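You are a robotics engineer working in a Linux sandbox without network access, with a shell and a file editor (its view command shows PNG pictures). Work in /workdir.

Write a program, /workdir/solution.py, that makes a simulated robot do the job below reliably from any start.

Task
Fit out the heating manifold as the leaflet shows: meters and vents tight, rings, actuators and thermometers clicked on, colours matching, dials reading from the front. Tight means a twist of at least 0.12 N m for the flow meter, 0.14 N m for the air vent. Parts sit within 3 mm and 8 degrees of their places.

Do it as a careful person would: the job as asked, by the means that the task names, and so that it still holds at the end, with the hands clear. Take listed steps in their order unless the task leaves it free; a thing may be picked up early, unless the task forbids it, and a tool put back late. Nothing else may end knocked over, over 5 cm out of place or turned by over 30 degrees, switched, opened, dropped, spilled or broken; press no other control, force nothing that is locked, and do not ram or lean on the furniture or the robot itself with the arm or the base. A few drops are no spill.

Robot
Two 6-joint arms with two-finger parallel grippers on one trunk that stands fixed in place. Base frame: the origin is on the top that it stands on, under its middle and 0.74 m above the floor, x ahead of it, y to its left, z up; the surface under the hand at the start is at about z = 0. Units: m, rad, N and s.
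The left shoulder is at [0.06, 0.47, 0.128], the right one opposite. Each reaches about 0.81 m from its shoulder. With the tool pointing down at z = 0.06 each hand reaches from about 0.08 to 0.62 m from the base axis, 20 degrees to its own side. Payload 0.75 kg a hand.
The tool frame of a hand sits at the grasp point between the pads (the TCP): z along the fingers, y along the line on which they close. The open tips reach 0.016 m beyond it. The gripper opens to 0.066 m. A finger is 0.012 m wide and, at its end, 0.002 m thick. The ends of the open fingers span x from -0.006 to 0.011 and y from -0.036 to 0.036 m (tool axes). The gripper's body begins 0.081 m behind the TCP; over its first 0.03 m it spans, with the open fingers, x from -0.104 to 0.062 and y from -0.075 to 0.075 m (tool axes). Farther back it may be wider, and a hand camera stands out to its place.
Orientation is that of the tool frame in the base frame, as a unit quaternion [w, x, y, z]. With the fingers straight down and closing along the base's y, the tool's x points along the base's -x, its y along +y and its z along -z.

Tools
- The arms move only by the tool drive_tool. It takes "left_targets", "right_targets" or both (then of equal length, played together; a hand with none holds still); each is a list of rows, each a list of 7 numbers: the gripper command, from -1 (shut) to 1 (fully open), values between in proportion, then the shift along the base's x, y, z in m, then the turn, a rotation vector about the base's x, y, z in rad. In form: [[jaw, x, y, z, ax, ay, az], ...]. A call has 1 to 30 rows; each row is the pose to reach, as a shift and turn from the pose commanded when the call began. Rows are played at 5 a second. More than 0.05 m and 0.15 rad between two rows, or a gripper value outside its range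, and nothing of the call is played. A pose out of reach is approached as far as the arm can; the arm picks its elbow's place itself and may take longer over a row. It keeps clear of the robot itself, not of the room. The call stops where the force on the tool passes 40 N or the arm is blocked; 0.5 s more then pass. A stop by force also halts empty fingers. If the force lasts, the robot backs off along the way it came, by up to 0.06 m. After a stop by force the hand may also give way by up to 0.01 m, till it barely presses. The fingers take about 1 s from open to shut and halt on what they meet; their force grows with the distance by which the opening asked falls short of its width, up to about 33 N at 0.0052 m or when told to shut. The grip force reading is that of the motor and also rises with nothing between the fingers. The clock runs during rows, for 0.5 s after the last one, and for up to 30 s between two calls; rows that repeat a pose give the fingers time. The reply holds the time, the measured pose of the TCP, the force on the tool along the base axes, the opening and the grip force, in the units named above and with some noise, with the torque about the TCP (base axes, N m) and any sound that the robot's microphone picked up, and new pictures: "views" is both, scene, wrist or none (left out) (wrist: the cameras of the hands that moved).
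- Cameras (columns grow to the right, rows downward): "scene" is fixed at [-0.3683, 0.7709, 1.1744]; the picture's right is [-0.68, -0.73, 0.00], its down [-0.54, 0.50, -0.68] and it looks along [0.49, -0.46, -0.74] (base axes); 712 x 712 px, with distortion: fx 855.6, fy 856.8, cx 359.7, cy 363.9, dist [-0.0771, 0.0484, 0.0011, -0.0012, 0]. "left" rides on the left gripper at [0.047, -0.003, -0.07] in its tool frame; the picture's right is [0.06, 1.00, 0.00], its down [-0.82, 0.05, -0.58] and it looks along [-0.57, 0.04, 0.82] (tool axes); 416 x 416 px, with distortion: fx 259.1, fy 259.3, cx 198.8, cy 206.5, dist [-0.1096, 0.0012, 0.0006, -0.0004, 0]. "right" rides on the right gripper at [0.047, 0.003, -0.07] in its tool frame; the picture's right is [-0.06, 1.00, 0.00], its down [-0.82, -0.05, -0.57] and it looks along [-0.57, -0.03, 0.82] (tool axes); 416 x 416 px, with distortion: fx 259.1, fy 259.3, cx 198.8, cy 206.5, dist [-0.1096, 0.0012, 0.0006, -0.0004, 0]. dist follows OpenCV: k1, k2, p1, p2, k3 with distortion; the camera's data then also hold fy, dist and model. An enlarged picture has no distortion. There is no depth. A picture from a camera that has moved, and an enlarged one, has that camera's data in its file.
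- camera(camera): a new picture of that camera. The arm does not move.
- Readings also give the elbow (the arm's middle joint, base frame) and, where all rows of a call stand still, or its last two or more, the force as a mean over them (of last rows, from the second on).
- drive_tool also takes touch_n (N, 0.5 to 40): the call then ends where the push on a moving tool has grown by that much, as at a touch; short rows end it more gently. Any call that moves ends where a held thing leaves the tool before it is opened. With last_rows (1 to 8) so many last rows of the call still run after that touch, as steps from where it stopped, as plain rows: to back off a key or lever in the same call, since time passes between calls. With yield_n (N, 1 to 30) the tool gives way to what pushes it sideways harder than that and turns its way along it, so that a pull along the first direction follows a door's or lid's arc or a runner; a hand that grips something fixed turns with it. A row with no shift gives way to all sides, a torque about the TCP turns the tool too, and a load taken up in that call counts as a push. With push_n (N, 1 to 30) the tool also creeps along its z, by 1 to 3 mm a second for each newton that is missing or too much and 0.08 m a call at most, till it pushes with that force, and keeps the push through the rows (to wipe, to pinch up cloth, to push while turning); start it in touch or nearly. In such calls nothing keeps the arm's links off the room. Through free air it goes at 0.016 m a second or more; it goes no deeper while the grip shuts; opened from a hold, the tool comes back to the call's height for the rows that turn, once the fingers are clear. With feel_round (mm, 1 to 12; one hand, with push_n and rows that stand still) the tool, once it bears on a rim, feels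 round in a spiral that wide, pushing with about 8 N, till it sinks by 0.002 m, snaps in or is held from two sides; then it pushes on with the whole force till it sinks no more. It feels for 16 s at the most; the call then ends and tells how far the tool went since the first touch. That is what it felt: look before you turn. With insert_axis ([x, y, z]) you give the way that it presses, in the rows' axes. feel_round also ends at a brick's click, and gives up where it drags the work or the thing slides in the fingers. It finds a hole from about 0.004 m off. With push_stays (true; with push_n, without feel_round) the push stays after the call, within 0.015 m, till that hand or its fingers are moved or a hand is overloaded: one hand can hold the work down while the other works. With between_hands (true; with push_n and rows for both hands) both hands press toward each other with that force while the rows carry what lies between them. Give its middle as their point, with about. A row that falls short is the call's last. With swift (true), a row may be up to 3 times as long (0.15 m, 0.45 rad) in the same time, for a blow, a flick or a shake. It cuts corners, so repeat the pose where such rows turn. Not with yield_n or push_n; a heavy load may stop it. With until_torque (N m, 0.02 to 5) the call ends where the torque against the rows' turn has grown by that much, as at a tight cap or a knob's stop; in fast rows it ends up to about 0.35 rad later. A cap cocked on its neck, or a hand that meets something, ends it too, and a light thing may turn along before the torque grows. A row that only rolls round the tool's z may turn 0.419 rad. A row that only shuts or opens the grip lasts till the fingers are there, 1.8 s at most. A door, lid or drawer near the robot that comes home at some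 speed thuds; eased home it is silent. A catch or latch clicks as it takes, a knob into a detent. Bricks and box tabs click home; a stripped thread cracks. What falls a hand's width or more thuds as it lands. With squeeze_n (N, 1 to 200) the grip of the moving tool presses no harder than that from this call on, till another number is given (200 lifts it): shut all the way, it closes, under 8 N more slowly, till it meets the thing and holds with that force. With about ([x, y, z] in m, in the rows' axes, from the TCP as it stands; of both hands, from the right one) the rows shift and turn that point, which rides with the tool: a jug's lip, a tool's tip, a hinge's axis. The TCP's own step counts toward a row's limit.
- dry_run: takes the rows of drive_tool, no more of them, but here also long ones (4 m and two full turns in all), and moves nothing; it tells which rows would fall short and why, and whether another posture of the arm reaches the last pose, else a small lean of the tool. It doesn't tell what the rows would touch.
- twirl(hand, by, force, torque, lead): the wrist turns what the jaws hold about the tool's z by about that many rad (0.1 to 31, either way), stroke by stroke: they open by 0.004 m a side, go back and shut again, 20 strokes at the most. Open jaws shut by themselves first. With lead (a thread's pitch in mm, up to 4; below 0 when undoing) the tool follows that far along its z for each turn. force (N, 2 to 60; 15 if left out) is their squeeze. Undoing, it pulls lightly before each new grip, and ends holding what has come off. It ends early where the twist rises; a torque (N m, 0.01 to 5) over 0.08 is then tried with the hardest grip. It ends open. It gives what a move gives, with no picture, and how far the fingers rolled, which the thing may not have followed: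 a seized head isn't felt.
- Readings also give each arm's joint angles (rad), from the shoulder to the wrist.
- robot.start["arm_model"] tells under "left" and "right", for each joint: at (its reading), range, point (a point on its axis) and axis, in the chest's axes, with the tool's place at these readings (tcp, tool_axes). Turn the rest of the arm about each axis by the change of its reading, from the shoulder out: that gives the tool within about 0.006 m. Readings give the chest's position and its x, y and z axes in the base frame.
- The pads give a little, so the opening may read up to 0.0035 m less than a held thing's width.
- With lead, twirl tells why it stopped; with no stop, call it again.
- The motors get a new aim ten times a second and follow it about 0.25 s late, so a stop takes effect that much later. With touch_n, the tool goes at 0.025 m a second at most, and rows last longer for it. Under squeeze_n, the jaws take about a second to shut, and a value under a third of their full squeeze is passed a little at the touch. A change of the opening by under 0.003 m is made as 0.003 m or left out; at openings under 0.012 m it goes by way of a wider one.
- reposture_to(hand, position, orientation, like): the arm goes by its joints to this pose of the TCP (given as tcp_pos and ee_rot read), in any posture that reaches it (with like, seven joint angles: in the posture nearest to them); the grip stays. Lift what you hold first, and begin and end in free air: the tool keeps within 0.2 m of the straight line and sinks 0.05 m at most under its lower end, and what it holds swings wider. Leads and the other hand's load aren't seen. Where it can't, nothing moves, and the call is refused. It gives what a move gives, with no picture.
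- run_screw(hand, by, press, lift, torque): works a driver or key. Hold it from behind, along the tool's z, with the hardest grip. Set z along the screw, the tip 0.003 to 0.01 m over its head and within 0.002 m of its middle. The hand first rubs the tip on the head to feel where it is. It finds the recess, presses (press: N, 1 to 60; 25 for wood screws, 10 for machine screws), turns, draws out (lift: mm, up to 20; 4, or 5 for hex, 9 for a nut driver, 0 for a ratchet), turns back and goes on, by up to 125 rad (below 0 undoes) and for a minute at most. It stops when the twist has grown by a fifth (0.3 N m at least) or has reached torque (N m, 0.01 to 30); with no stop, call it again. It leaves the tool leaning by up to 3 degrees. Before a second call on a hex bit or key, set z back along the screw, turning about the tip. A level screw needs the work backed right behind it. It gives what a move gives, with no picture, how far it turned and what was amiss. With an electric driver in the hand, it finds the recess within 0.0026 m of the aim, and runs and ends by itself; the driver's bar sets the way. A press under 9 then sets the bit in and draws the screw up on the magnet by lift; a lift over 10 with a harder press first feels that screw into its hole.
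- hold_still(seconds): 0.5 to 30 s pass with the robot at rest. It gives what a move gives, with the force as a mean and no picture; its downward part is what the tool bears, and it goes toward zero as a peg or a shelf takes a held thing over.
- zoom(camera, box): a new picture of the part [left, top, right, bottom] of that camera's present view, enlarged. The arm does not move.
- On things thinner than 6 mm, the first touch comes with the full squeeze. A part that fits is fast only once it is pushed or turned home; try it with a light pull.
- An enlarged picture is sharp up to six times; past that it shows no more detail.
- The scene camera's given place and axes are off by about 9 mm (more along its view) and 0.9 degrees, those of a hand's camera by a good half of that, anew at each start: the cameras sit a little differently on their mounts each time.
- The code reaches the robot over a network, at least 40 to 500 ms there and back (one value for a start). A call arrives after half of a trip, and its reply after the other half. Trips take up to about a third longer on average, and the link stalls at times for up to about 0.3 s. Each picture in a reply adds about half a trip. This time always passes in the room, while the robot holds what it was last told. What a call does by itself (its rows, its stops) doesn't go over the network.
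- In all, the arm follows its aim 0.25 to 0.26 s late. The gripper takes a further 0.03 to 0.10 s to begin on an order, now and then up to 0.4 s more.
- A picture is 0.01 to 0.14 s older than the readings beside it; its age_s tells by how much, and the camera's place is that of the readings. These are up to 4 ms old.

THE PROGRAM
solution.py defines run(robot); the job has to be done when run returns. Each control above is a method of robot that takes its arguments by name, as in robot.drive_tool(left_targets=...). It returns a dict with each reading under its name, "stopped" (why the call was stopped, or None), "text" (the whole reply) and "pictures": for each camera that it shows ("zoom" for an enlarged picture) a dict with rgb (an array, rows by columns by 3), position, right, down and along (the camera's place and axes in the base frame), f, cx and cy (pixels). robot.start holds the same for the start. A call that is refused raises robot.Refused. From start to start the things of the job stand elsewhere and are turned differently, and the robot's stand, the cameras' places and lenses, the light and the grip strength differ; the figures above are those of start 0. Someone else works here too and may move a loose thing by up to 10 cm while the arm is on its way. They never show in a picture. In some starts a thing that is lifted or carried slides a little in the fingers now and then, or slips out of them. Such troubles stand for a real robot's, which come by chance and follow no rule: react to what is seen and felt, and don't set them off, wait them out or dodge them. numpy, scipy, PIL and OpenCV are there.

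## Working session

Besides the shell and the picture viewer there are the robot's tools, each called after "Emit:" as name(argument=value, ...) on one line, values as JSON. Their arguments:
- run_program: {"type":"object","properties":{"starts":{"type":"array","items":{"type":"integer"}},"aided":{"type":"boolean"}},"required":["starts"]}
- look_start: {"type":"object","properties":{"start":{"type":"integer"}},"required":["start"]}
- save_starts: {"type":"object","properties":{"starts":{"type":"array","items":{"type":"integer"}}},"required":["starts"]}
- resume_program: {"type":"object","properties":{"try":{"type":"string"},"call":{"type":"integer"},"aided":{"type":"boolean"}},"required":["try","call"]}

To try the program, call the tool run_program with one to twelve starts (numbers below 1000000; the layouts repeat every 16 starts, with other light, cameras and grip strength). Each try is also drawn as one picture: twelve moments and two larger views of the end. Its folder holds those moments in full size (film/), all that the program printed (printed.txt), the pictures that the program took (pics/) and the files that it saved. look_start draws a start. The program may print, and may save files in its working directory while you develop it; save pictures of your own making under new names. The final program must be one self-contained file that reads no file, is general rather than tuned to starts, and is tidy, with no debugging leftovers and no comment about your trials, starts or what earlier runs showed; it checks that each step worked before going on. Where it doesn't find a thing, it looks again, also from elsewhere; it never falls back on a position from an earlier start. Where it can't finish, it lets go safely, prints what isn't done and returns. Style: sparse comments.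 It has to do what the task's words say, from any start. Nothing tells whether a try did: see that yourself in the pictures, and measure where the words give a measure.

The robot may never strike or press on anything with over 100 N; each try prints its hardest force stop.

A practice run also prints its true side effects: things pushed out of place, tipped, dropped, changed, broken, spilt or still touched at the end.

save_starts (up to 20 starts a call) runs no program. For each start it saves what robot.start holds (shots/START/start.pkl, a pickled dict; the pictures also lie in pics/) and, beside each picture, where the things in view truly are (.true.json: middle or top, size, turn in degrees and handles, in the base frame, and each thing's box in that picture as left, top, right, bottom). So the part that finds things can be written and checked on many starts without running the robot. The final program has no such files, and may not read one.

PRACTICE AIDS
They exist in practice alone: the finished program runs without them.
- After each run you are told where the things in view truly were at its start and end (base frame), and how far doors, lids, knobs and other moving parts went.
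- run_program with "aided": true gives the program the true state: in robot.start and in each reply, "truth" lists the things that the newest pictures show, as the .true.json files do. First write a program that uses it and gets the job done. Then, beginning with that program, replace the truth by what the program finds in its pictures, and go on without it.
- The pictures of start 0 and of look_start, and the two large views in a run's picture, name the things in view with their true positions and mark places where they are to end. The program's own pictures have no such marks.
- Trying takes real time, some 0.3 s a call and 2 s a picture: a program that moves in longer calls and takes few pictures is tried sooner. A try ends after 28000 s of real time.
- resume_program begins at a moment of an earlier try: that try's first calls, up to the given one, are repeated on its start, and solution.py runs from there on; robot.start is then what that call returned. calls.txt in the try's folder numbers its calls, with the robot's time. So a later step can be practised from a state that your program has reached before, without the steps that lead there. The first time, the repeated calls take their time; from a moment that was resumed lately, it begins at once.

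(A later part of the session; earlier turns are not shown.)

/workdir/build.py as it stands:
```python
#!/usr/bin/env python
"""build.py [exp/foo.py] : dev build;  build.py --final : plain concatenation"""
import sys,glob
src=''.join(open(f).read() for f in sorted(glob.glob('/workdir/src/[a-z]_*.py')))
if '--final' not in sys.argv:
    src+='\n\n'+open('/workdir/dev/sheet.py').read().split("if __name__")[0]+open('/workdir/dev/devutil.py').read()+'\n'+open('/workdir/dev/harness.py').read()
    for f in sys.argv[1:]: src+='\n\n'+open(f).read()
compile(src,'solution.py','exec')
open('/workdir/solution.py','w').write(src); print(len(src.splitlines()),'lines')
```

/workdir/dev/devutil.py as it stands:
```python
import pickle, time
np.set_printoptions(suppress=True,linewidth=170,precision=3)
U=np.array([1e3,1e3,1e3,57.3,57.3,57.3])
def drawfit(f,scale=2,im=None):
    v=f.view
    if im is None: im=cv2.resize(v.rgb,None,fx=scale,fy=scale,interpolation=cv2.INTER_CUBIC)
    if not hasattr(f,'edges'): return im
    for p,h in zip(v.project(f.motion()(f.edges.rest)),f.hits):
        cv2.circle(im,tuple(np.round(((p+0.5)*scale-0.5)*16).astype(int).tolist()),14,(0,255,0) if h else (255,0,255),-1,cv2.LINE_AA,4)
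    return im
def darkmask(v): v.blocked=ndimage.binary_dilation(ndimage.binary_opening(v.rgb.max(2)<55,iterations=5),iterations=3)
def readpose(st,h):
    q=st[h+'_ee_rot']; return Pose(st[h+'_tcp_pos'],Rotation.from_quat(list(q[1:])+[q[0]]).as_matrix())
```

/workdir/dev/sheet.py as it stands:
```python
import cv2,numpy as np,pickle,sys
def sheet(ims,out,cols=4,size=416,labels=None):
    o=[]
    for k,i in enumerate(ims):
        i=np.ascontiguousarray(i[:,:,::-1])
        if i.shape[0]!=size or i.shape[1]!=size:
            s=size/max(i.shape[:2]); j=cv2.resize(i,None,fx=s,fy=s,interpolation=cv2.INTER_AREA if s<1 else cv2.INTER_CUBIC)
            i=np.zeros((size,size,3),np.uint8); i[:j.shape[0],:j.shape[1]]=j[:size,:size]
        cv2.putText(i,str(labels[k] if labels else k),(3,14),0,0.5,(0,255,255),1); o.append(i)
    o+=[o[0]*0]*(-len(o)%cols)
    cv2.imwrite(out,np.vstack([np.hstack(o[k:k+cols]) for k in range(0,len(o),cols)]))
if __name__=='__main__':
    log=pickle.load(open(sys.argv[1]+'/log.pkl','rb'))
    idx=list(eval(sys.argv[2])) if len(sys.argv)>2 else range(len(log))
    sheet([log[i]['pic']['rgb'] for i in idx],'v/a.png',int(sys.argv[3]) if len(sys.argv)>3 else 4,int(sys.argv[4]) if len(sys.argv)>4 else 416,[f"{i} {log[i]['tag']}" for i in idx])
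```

```bash
cd /workdir; ls shots | head -40
```

```text
0
1
10
100
101
102
103
104
105
106
107
108
109
11
110
111
112
113
114
115
116
117
118
119
12
120
121
122
123
124
125
126
127
128
129
13
130
131
132
133
```

```bash
cd /workdir; cp -r src old/src_048; python build.py --final; awk 'length>120' solution.py | wc -l; grep -nE "open\(|pickle|np\.load|imread|imwrite|\.save|truth|time\.sleep|import " solution.py; grep -nE "#" solution.py | cut -c1-170; python -m pyflakes solution.py 2>/dev/null
```

```text
2179 lines
0
1:import itertools
2:import re
4:import numpy as np
5:import cv2
6:from scipy import ndimage
7:from scipy.optimize import linear_sum_assignment
8:from scipy.spatial import ConvexHull
9:from scipy.spatial.transform import Rotation
16:# ---------------------------------------------------------------- geometry
91:        # Set for a hand's pictures: the arm's joint angles, and the colour casts that its camera has shown.
133:# ---------------------------------------------------------------- solids
261:# ---------------------------------------------------------------- fitting solids to pictures
263:# Each stuff's colour in shade and in light, and the scatter of its log red/green and green/blue.
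489:# ---------------------------------------------------------------- the things (sizes in mm)
634:# ---------------------------------------------------------------- the arms
638:# Prior of the calibration: joint offsets, camera mount (shift, turn), base (shift, turn).
644:# The robot keeps these points of a hand about this far from the foot of its arm.
746:    # ---- where the hand truly is
876:    # ---- moving
1030:# ---------------------------------------------------------------- what is where
1136:        # Poses of a hand that went wrong, and things that could not be had, while working on the present site.
1158:    # ---- furniture
1239:    # ---- parts
1357:            # A ring does not stay on its edge on top of a bar.
1384:# ---------------------------------------------------------------- planning
1392:# The cost of setting a thing down on the way.
1463:            # Close to the arm's foot the fingertips only just span the thing's axis.
1686:# ---------------------------------------------------------------- the job
1688:# Yaw of the hand against its arm, tilt, and distance of the pictures by which an arm is calibrated.
1694:# Sideways offsets of the tries at a hole.
1753:    # ---- getting about and looking
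1860:    # ---- one part
```

```bash
cd /workdir; cat src/a_geom.py src/b_fit.py
```

```text
import itertools
import re

import numpy as np
import cv2
from scipy import ndimage
from scipy.optimize import linear_sum_assignment
from scipy.spatial import ConvexHull
from scipy.spatial.transform import Rotation

MM = 0.001
EX, EY, EZ = np.eye(3)
DOWN = np.diag([-1.0, 1.0, -1.0])


# ---------------------------------------------------------------- geometry

def rot(v):
    return cv2.Rodrigues(np.array(v, float))[0]


def rotvec(R):
    return Rotation.from_matrix(R).as_rotvec()


def norm(v):
    return float(np.linalg.norm(v))


def unit(v):
    return np.asarray(v, float) / max(norm(v), 1e-12)


def wrap(a):
    return (a + np.pi) % (2 * np.pi) - np.pi


def swing(a, b):
    """The smallest rotation vector that turns direction a into b."""
    axis = np.cross(a, b)
    return unit(axis) * np.arctan2(norm(axis), np.dot(a, b))


def heading(v):
    return float(np.arctan2(v[1], v[0]))


class Pose:
    def __init__(self, p=(0, 0, 0), R=None):
        self.p = np.array(p, float)
        self.R = np.eye(3) if R is None else np.array(R, float)

    def __mul__(self, other):
        return Pose(self(other.p), self.R @ other.R)

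    def __call__(self, points):
        return np.asarray(points, float) @ self.R.T + self.p

    def inv(self):
        return Pose(-self.p @ self.R, self.R.T)

    def moved(self, shift, turn=(0, 0, 0)):
        return Pose(self.p + shift, rot(turn) @ self.R)

    def minus(self, other):
        return np.r_[self.p - other.p, rotvec(self.R @ other.R.T)]

    @property
    def axis(self):
        return self.R[:, 2]

    @property
    def yaw(self):
        return heading(self.R[:, 0])


class View:
    """A picture with its lens and the pose of its camera."""

    def __init__(self, picture):
        u, _, v = np.linalg.svd(np.array([picture[k] for k in ("right", "down", "along")], float).T)
        self.given = self.pose = Pose(picture["position"], u @ v)
        self.f = np.array([picture["f"], picture.get("fy", picture["f"])], float)
        self.c = np.array([picture["cx"], picture["cy"]], float)
        self.dist = np.array(picture.get("dist", [0] * 5), float)
        self.rgb = np.asarray(picture["rgb"])
        self.image = self.rgb.astype(np.float32)
        self.smooth = cv2.GaussianBlur(self.image, (0, 0), 0.7)
        self.size = np.array(self.rgb.shape[1::-1])
        self.blocked = np.zeros(self.rgb.shape[:2], bool)
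        # Set for a hand's pictures: the arm's joint angles, and the colour casts that its camera has shown.
        self.q = self.casts = None

    def pixel(self, local):
        depth = np.maximum(local[..., 2], 1e-4)
        x, y = local[..., 0] / depth, local[..., 1] / depth
        r = np.minimum(x * x + y * y, 2.5)
        k1, k2, p1, p2, k3 = self.dist
        g = 1 + r * (k1 + r * (k2 + r * k3))
        return np.stack([x * g + 2 * p1 * x * y + p2 * (r + 2 * x * x),
                         y * g + p1 * (r + 2 * y * y) + 2 * p2 * x * y], -1) * self.f + self.c

    def project(self, points):
        return self.pixel((np.asarray(points, float) - self.pose.p) @ self.pose.R)

    def rays(self, uv):
        uv = np.asarray(uv, float)
        local = np.concatenate([(uv - self.c) / self.f, np.ones(uv.shape[:-1] + (1,))], -1)
        for _ in range(12 if self.dist.any() else 0):
            local[..., :2] += 1.15 * (uv - self.pixel(local)) / self.f
        return local @ self.pose.R.T / np.linalg.norm(local, axis=-1, keepdims=True)

    def on_level(self, uv, z):
        d = self.rays(uv)
        return self.pose.p + d * ((z - self.pose.p[2]) / np.minimum(d[..., 2], -1e-3))[..., None]

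    def inside(self, uv, margin=0):
        return np.all((uv >= margin) & (uv <= self.size - 1 - margin), -1)

    def free(self, uv, margin=2):
        ij = np.clip(np.round(uv).astype(int), 0, self.size - 1)
        return self.inside(uv, margin) & ~self.blocked[ij[..., 1], ij[..., 0]]

    def sample(self, uv, image=None):
        image = self.image if image is None else image
        flat = uv.reshape(-1, 2)
        at = [flat[:, 1], flat[:, 0]]
        planes = [ndimage.map_coordinates(image[..., k], at, order=1, mode="nearest")
                  for k in range(image.shape[2])]
        return np.stack(planes, -1).reshape(uv.shape[:-1] + (-1,))


# ---------------------------------------------------------------- solids

class Lathe:
    """A turned solid; its profile is a chain of (radius, height) in mm."""

    def __init__(self, stuff, profile, at=(0, 0)):
        self.stuff = STUFF.index(stuff)
        self.profile = np.array(profile, float) * MM
        self.at = np.array([at[0], at[1], 0]) * MM
        low, high = self.profile[:, 1].min(), self.profile[:, 1].max()
        self.middle = self.at + EZ * (low + high) / 2
        self.girth, self.half = self.profile[:, 0].max(), (high - low) / 2
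        self.radius = np.hypot(self.girth, self.half)
        self.corners = np.array([(*xy, z) for r, z in self.profile for xy in polygon(r, 8, self.at[:2])])

    def distance(self, points):
        off = points - self.middle
        return np.maximum(np.hypot(off[:, 0], off[:, 1]) - self.girth, np.abs(off[:, 2]) - self.half)

    def cast(self, eye, d):
        o = eye - self.at
        best = np.full(len(d), np.inf)
        dd, od, oo = d[:, 0] ** 2 + d[:, 1] ** 2, d[:, :2] @ o[:2], o[:2] @ o[:2]
        for (r0, z0), (r1, z1) in zip(self.profile, self.profile[1:]):
            if abs(z1 - z0) < 1e-9:
                t = (z0 - o[2]) / d[:, 2]
                rr = oo + t * (2 * od + t * dd)
                best = np.where((t > 0) & (t < best) & ((rr - r0 * r0) * (rr - r1 * r1) <= 0), t, best)
                continue
            k = (r1 - r0) / (z1 - z0)
            r = r0 + k * (o[2] - z0)
            a, b = dd - (k * d[:, 2]) ** 2, od - r * k * d[:, 2]
            root = np.sqrt(b * b - a * (oo - r * r))
            for t in ((-b - root) / a, (-b + root) / a):
                z = o[2] + t * d[:, 2]
                best = np.where((t > 0) & (t < best) & ((z - z0) * (z - z1) <= 0), t, best)
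        return best

    def curves(self, eye, spacing):
        for r, z in self.profile:
            if r > 0:
                a = np.linspace(0, 2 * np.pi, int(2 * np.pi * r / spacing) + 6, endpoint=False)
                c, s = np.cos(a), np.sin(a)
                yield self.at + np.c_[r * c, r * s, z + 0 * a], np.c_[-s, c, 0 * a]
        o = eye - self.at
        for (r0, z0), (r1, z1) in zip(self.profile, self.profile[1:]):
            if abs(z1 - z0) > 1.5 * spacing:
                cos = (r0 + (r1 - r0) / (z1 - z0) * (o[2] - z0)) / max(np.hypot(o[0], o[1]), 1e-9)
                if abs(cos) < 1:
                    for a in np.arctan2(o[1], o[0]) + np.array([-1, 1]) * np.arccos(cos):
                        out = np.array([np.cos(a), np.sin(a), 0])
                        yield segment(self.at + r0 * out + z0 * EZ, self.at + r1 * out + z1 * EZ, spacing)


class Hull:
    """The convex hull of some corners (mm); without edges it only hides other things."""

    def __init__(self, stuff, corners, edges=True):
        self.stuff = STUFF.index(stuff)
        self.corners = np.array(corners, float) * MM
        hull = ConvexHull(self.corners)
        self.planes = np.unique(hull.equations.round(9), axis=0)
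        self.edges = sorted({tuple(np.sort(np.delete(hull.simplices[a], k)))
                             for a, around in enumerate(hull.neighbors) for k, b in enumerate(around)
                             if edges and hull.equations[a, :3] @ hull.equations[b, :3] < 0.9999})
        self.middle = self.corners.mean(0)
        self.radius = np.linalg.norm(self.corners - self.middle, axis=1).max()

    def distance(self, points):
        return (self.planes[:, :3] @ points.T + self.planes[:, 3:]).max(0)

    def cast(self, eye, d):
        rate = d @ self.planes[:, :3].T
        t = -(self.planes[:, :3] @ eye + self.planes[:, 3]) / rate
        enter, leave = np.where(rate < 0, t, -np.inf).max(1), np.where(rate > 0, t, np.inf).min(1)
        return np.where((enter <= leave) & (enter > 0), enter, np.inf)

    def curves(self, eye, spacing):
        for a, b in self.edges:
            if norm(self.corners[a] - self.corners[b]) > spacing:
                yield segment(self.corners[a], self.corners[b], spacing)


def segment(a, b, spacing):
    n = int(norm(b - a) / spacing + 0.37) + 1
    return a + np.outer((np.arange(n) + 0.5) / n, b - a), np.tile(unit(b - a), (n, 1))


def prism(stuff, outline, low, high, edges=True, order=(0, 1, 2)):
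    corners = np.array([(a, b, z) for a, b in outline for z in (low, high)])
    return Hull(stuff, corners[:, order], edges)


def box(stuff, x0, x1, y0, y1, z0, z1, edges=True):
    return prism(stuff, [(x0, y0), (x1, y0), (x1, y1), (x0, y1)], z0, z1, edges)


def polygon(radius, sides, at=(0, 0), phase=0.0):
    a = phase + 2 * np.pi * np.arange(sides) / sides
    return np.c_[np.cos(a), np.sin(a)] * radius + at


def skin(solid, spacing):
    """Points all over a convex solid."""
    weights = np.array([(a, b, 16 - a - b) for a in range(17) for b in range(17 - a)]) / 16
    points = (weights @ solid.corners[ConvexHull(solid.corners).simplices]).reshape(-1, 3)
    return np.r_[solid.corners, points[np.unique(np.round(points / spacing), axis=0, return_index=True)[1]]]


def cast(bodies, eye, rays):
    """Distance to the first surface along each ray, its stuff and its body (-1: the table)."""
    with np.errstate(all="ignore"):
        depth = np.full(len(rays), 9.0)
        stuff = np.full(len(rays), STUFF.index("wood"))
        owner = np.full(len(rays), -1)
        for index, (solids, pose) in enumerate(bodies):
            o, d = pose.inv()(eye), rays @ pose.R
            for solid in solids:
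                to = solid.middle - o
                near = np.flatnonzero((d @ to) ** 2 >= to @ to - solid.radius ** 2)
                if len(near):
                    t = solid.cast(o, d[near])
                    first = t < depth[near]
                    near = near[first]
                    depth[near], stuff[near], owner[near] = t[first], solid.stuff, index
    return depth, stuff, owner


# ---------------------------------------------------------------- fitting solids to pictures

# Each stuff's colour in shade and in light, and the scatter of its log red/green and green/blue.
COLOURS = {
    "wood": ((66, 42, 26), (150, 112, 84), 0.045, 0.06),
    "tray": ((57, 35, 14), (179, 137, 88), 0.04, 0.07),
    "plate": ((90, 84, 75), (215, 207, 198), 0.035, 0.05),
    "steel": ((75, 65, 54), (205, 199, 194), 0.04, 0.06),
    "brass": ((67, 41, 11), (222, 193, 118), 0.05, 0.14),
    "bronze": ((45, 23, 2), (175, 134, 56), 0.06, 0.17),
    "black": ((8, 5, 2), (54, 48, 41), 0.09, 0.12),
    "grey": ((42, 36, 31), (145, 136, 128), 0.04, 0.05),
    "white": ((88, 74, 60), (220, 212, 205), 0.04, 0.05),
    "dial": ((167, 157, 149), (245, 236, 234), 0.05, 0.05),
    "glass": ((56, 43, 38), (148, 118, 104), 0.15, 0.07),
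    "red": ((62, 8, 4), (190, 65, 57), 0.22, 0.12),
    "wine": ((22, 0, 0), (75, 11, 9), 0.23, 0.06),
    "blue": ((21, 29, 49), (92, 125, 174), 0.17, 0.12),
    "yellow": ((110, 87, 22), (235, 210, 85), 0.05, 0.15),
    "green": ((28, 62, 26), (94, 140, 93), 0.13, 0.08),
    "orange": ((130, 62, 24), (220, 142, 85), 0.08, 0.13),
    "purple": ((58, 35, 72), (134, 100, 156), 0.07, 0.12),
}
STUFF = list(COLOURS)


def features(rgb):
    log = np.log(np.asarray(rgb, np.float32) + 10)
    return np.stack([log.mean(-1), log[..., 0] - log[..., 1], log[..., 1] - log[..., 2]], -1)


SHADE, LIGHT = (features([row[k] for row in COLOURS.values()]) for k in (0, 1))
MEAN, TREND = (LIGHT + SHADE) / 2, (LIGHT - SHADE) / 3
SCATTER = np.array([(0, *row[2:]) for row in COLOURS.values()], np.float32)
SPREAD = np.hypot(TREND, SCATTER)
UNKNOWN = 2.0


def colour_cast(view):
    """The log of the gains that would give the table's wood its usual colour in this picture."""
    wood, some = np.array([108, 76, 53]), view.smooth[::4, ::4].reshape(-1, 3)
    near = some[np.all(np.abs(features(some) - features(wood)) < (0.7, 0.11, 0.14), -1)]
    shift = np.median(np.log(wood / near), 0) if len(near) > 200 else np.zeros(3)
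    return shift - 0.4 * shift.mean()


class Patch:
    """The colours at some pixels, set against what the known bodies would show there."""

    def __init__(self, view, bodies, uv, area=1.0):
        u, v = np.clip(np.round(uv).astype(int), 0, view.size - 1).T
        self.eye, self.rays, self.seen, self.area = view.pose.p, view.rays(uv), view.free(uv, 0), area
        self.depth, self.stuff, self.owner = cast(bodies, self.eye, self.rays)
        off = features(view.smooth[v, u] * np.exp(np.median(view.casts, 0)))[:, None] - MEAN
        light = off[..., 0] / TREND[:, 0]
        oddness = light ** 2 + sum(((off[..., k] - light * TREND[:, k]) / SCATTER[:, k]) ** 2 for k in (1, 2))
        self.misfit = np.minimum(oddness / 2 + np.log(TREND[:, 0] * SCATTER[:, 1:].prod(1)), UNKNOWN)

    def gain(self, body):
        """How much better a body explains the colours: in all, for each pixel, and the share of it in sight."""
        depth, stuff, owner = cast([body], self.eye, self.rays)
        shown = np.flatnonzero((owner == 0) & (depth < self.depth) & self.seen)
        total = np.clip(self.misfit[shown, self.stuff[shown]] - self.misfit[shown, stuff[shown]], -3, 3).sum()
        return total * self.area, total / max(len(shown), 1), len(shown) / max(np.sum(owner == 0), 1)


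def patch_around(view, bodies, point, radius, steps=40):
    reach = np.linspace(-1, 1, steps) * 1.25 * radius * view.f[0] / max((point - view.pose.p) @ view.pose.axis, 0.03)
    grid = np.stack(np.meshgrid(reach, reach), -1).reshape(-1, 2)
    return Patch(view, bodies, view.project(point) + grid, (reach[1] - reach[0]) ** 2)


class Outline:
    """The points where the chosen bodies show a clean edge between two stuffs."""

    def __init__(self, view, bodies, chosen, step=3.0, gap=2.0, margin=3):
        eye = view.pose.p
        points, tangents, source = [], [], []
        for k in chosen:
            solids, pose = bodies[k]
            local = pose.inv()(eye)
            for solid in solids:
                spacing = step * norm(local - solid.middle) / view.f[0]
                for p, t in solid.curves(local, spacing):
                    points.append(pose(p))
                    tangents.append(t @ pose.R.T)
                    source.append(np.full(len(p), k))
        points, tangents, source = map(np.concatenate, (points, tangents, source))
        uv = view.project(points)
        along = view.project(points + 1e-5 * tangents) - uv
        length = np.linalg.norm(along, axis=1)
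        normal = np.c_[along[:, 1], -along[:, 0]] / np.maximum(length, 1e-12)[:, None]
        ahead = (points - eye) @ view.pose.axis > 0.5 * np.linalg.norm(points - eye, axis=1)
        keep = np.flatnonzero(ahead & (length > 1e-9) & (view.free(uv, margin) if margin > 0
                                                         else view.inside(uv, margin)))

        def both_sides(width):
            probes = np.r_[uv[keep] - width * normal[keep], uv[keep] + width * normal[keep]]
            return [a.reshape(2, -1) for a in cast(bodies, eye, view.rays(probes))]

        depth, stuff, _ = both_sides(0.08)
        miss = np.abs(depth.min(0) - np.linalg.norm(points[keep] - eye, axis=1))
        good = (stuff[0] != stuff[1]) & (miss < 0.002 + 0.01 * depth.min(0))
        keep, stuff = keep[good], stuff[:, good]
        change = MEAN[stuff[1]] - MEAN[stuff[0]]
        weight = change / (SPREAD[stuff[0]] ** 2 + SPREAD[stuff[1]] ** 2)
        contrast = np.sum(weight * change, 1)
        good = (both_sides(gap)[1] == stuff).all(0) & (contrast > 3)
        keep = keep[good]
        self.points, self.normal, self.source = points[keep], normal[keep], source[keep]
        self.stuff = stuff[:, good]
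        self.weight = weight[good] / contrast[good, None]

    def __len__(self):
        return len(self.points)

    def measure(self, view, uv, reach):
        """How far along its normal each edge lies in the picture, and how strong it is (1: as expected)."""
        s = np.arange(-int(2 * reach) - 5, int(2 * reach) + 6) / 2
        rgb = view.sample(uv[:, None] + s[None, :, None] * self.normal[:, None])
        level = ndimage.gaussian_filter1d(np.einsum("nsk,nk->ns", features(rgb), self.weight), 1.0, axis=1)
        rise = level[:, 8:-2] - level[:, 2:-8]
        best = (np.minimum(rise, 0.9) + 0.1 * rise - 0.2 * (s[5:-5] / reach) ** 2).argmax(1)
        row = np.arange(len(best))
        window = rgb[row[:, None], best[:, None] + np.arange(11)]
        before = window[:, :2].mean(1)
        change = window[:, -2:].mean(1) - before
        share = np.einsum("nsk,nk->ns", window - before[:, None], change)
        share = np.clip(share / np.maximum((change ** 2).sum(1), 1)[:, None], 0, 1)
        return s[best + 5] + (0.5 - share[:, 1:-1].mean(1)) * 4.5, rise[row, best]


class Fit:
    """Moves some bodies together, about a pivot, until their outline lies on the picture's edges.

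    freedom has one row (shift, turn) for each way in which they may move, one sigma long.
    """

    def __init__(self, view, bodies, chosen, pivot, freedom, step=3.0):
        self.view, self.bodies, self.chosen, self.step = view, bodies, list(chosen), step
        self.pivot, self.freedom = np.array(pivot, float), np.array(freedom, float)
        self.x = np.zeros(len(self.freedom))
        self.covariance = np.eye(len(self.x))
        self.count, self.share = 0, 0.0

    def motion(self, x=None):
        twist = (self.x if x is None else x) @ self.freedom
        R = rot(twist[3:])
        return Pose(self.pivot + twist[:3] - R @ self.pivot, R)

    def outline(self, step, **options):
        move = self.motion()
        bodies = [(solids, move * pose if k in self.chosen else pose)
                  for k, (solids, pose) in enumerate(self.bodies)]
        edges = Outline(self.view, bodies, self.chosen, step, **options)
        edges.rest = move.inv()(edges.points)
        return edges

    def flow(self, edges):
        uv = self.view.project(self.motion()(edges.rest))
        return uv, np.stack([(self.view.project(self.motion(self.x + 1e-4 * e)(edges.rest)) - uv) / 1e-4
                             for e in np.eye(len(self.x))], -1)

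    def search(self, widths=(7, 4), tries=2500):
        """Random search through the freedom, for a start that is many pixels off."""
        rng = np.random.default_rng(0)
        edges = self.outline(self.step * 1.5, margin=-15)
        if len(edges) < 8:
            return self
        some = rng.permutation(len(edges))[:260]
        uv, flow = (a[some] for a in self.flow(edges))
        normal, weight = edges.normal[some], edges.weight[some].astype(np.float32)
        metric = np.einsum("nik,nil->kl", flow, flow) / len(uv)
        trials = rng.normal(size=(tries, len(self.x))) * 1.3 - self.x
        trials[0] = 0
        size = self.view.size
        for width in widths:
            blurred = features(cv2.GaussianBlur(self.view.image, (0, 0), width / 2.5))
            jitter = np.linalg.cholesky(np.linalg.inv(metric * len(self.x) / width ** 2 + 4 * np.eye(len(self.x))))
            for _ in range(2):
                at = uv + np.einsum("nik,tk->tni", flow, trials)
                rise, seen = 0, True
                for side in (-1, 1):
                    ij = np.round(at + side * 0.55 * width * normal).astype(np.int32)
                    u, v = np.clip(ij[..., 0], 0, size[0] - 1), np.clip(ij[..., 1], 0, size[1] - 1)
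                    seen = seen & (u == ij[..., 0]) & (v == ij[..., 1]) & ~self.view.blocked[v, u]
                    rise = rise + side * np.einsum("tnk,nk->tn", blurred[v, u], weight)
                score = np.where(seen, np.clip(rise, -0.6, 0.6), 0.08).mean(1)
                score -= 0.004 * np.sum((trials + self.x) ** 2, 1)
                top = trials[np.argsort(-score)[:20]]
                children = np.repeat(top, max(tries // 80, 4), 0)
                trials = np.r_[top, children + rng.normal(size=children.shape) @ jitter.T * 0.8]
        self.x = self.x + top[0]
        return self

    def refine(self, reaches=(4, 2.5, 1.5)):
        edges = None
        for reach in reaches:
            if edges is None or drift > 0.7:
                edges, drift = self.outline(self.step), 0.0
            self.count, self.share = 0, 0.0
            if len(edges) < 8:
                return self
            uv, flow = self.flow(edges)
            offset, strength = edges.measure(self.view, uv, reach)
            slope = np.einsum("nik,ni->nk", flow, edges.normal)
            trust = np.clip((strength - 0.15) / 0.25, 0, 1)
            change = np.zeros(len(self.x))
            for k in range(8):
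                scale = max(reach * 0.7 ** k, 0.3 * reach, 0.55)
                weight = trust / (1 + ((offset - slope @ change) / scale) ** 2) ** 2 / 0.8 ** 2
                normal = slope.T @ (slope * weight[:, None]) + np.eye(len(self.x))
                change = np.linalg.solve(normal, slope.T @ (weight * offset) - self.x)
            self.x = self.x + change
            drift += np.abs(slope @ change).mean()
            self.edges, self.covariance = edges, np.linalg.inv(normal)
            self.hits = (strength > 0.22) & (np.abs(offset - slope @ change) < 0.9)
            self.count, self.share = int(self.hits.sum()), float(self.hits.mean())
        return self


def freedom(shift, turn=(0, 0, 0), frame=None):
    """Rows of a Fit's freedom from the sigmas along and about the axes of a frame."""
    frame = np.eye(3) if frame is None else frame
    sigmas = np.r_[np.broadcast_to(shift, 3), np.broadcast_to(turn, 3)]
    return (np.kron(np.eye(2), frame.T) * sigmas[:, None])[sigmas > 0]
```

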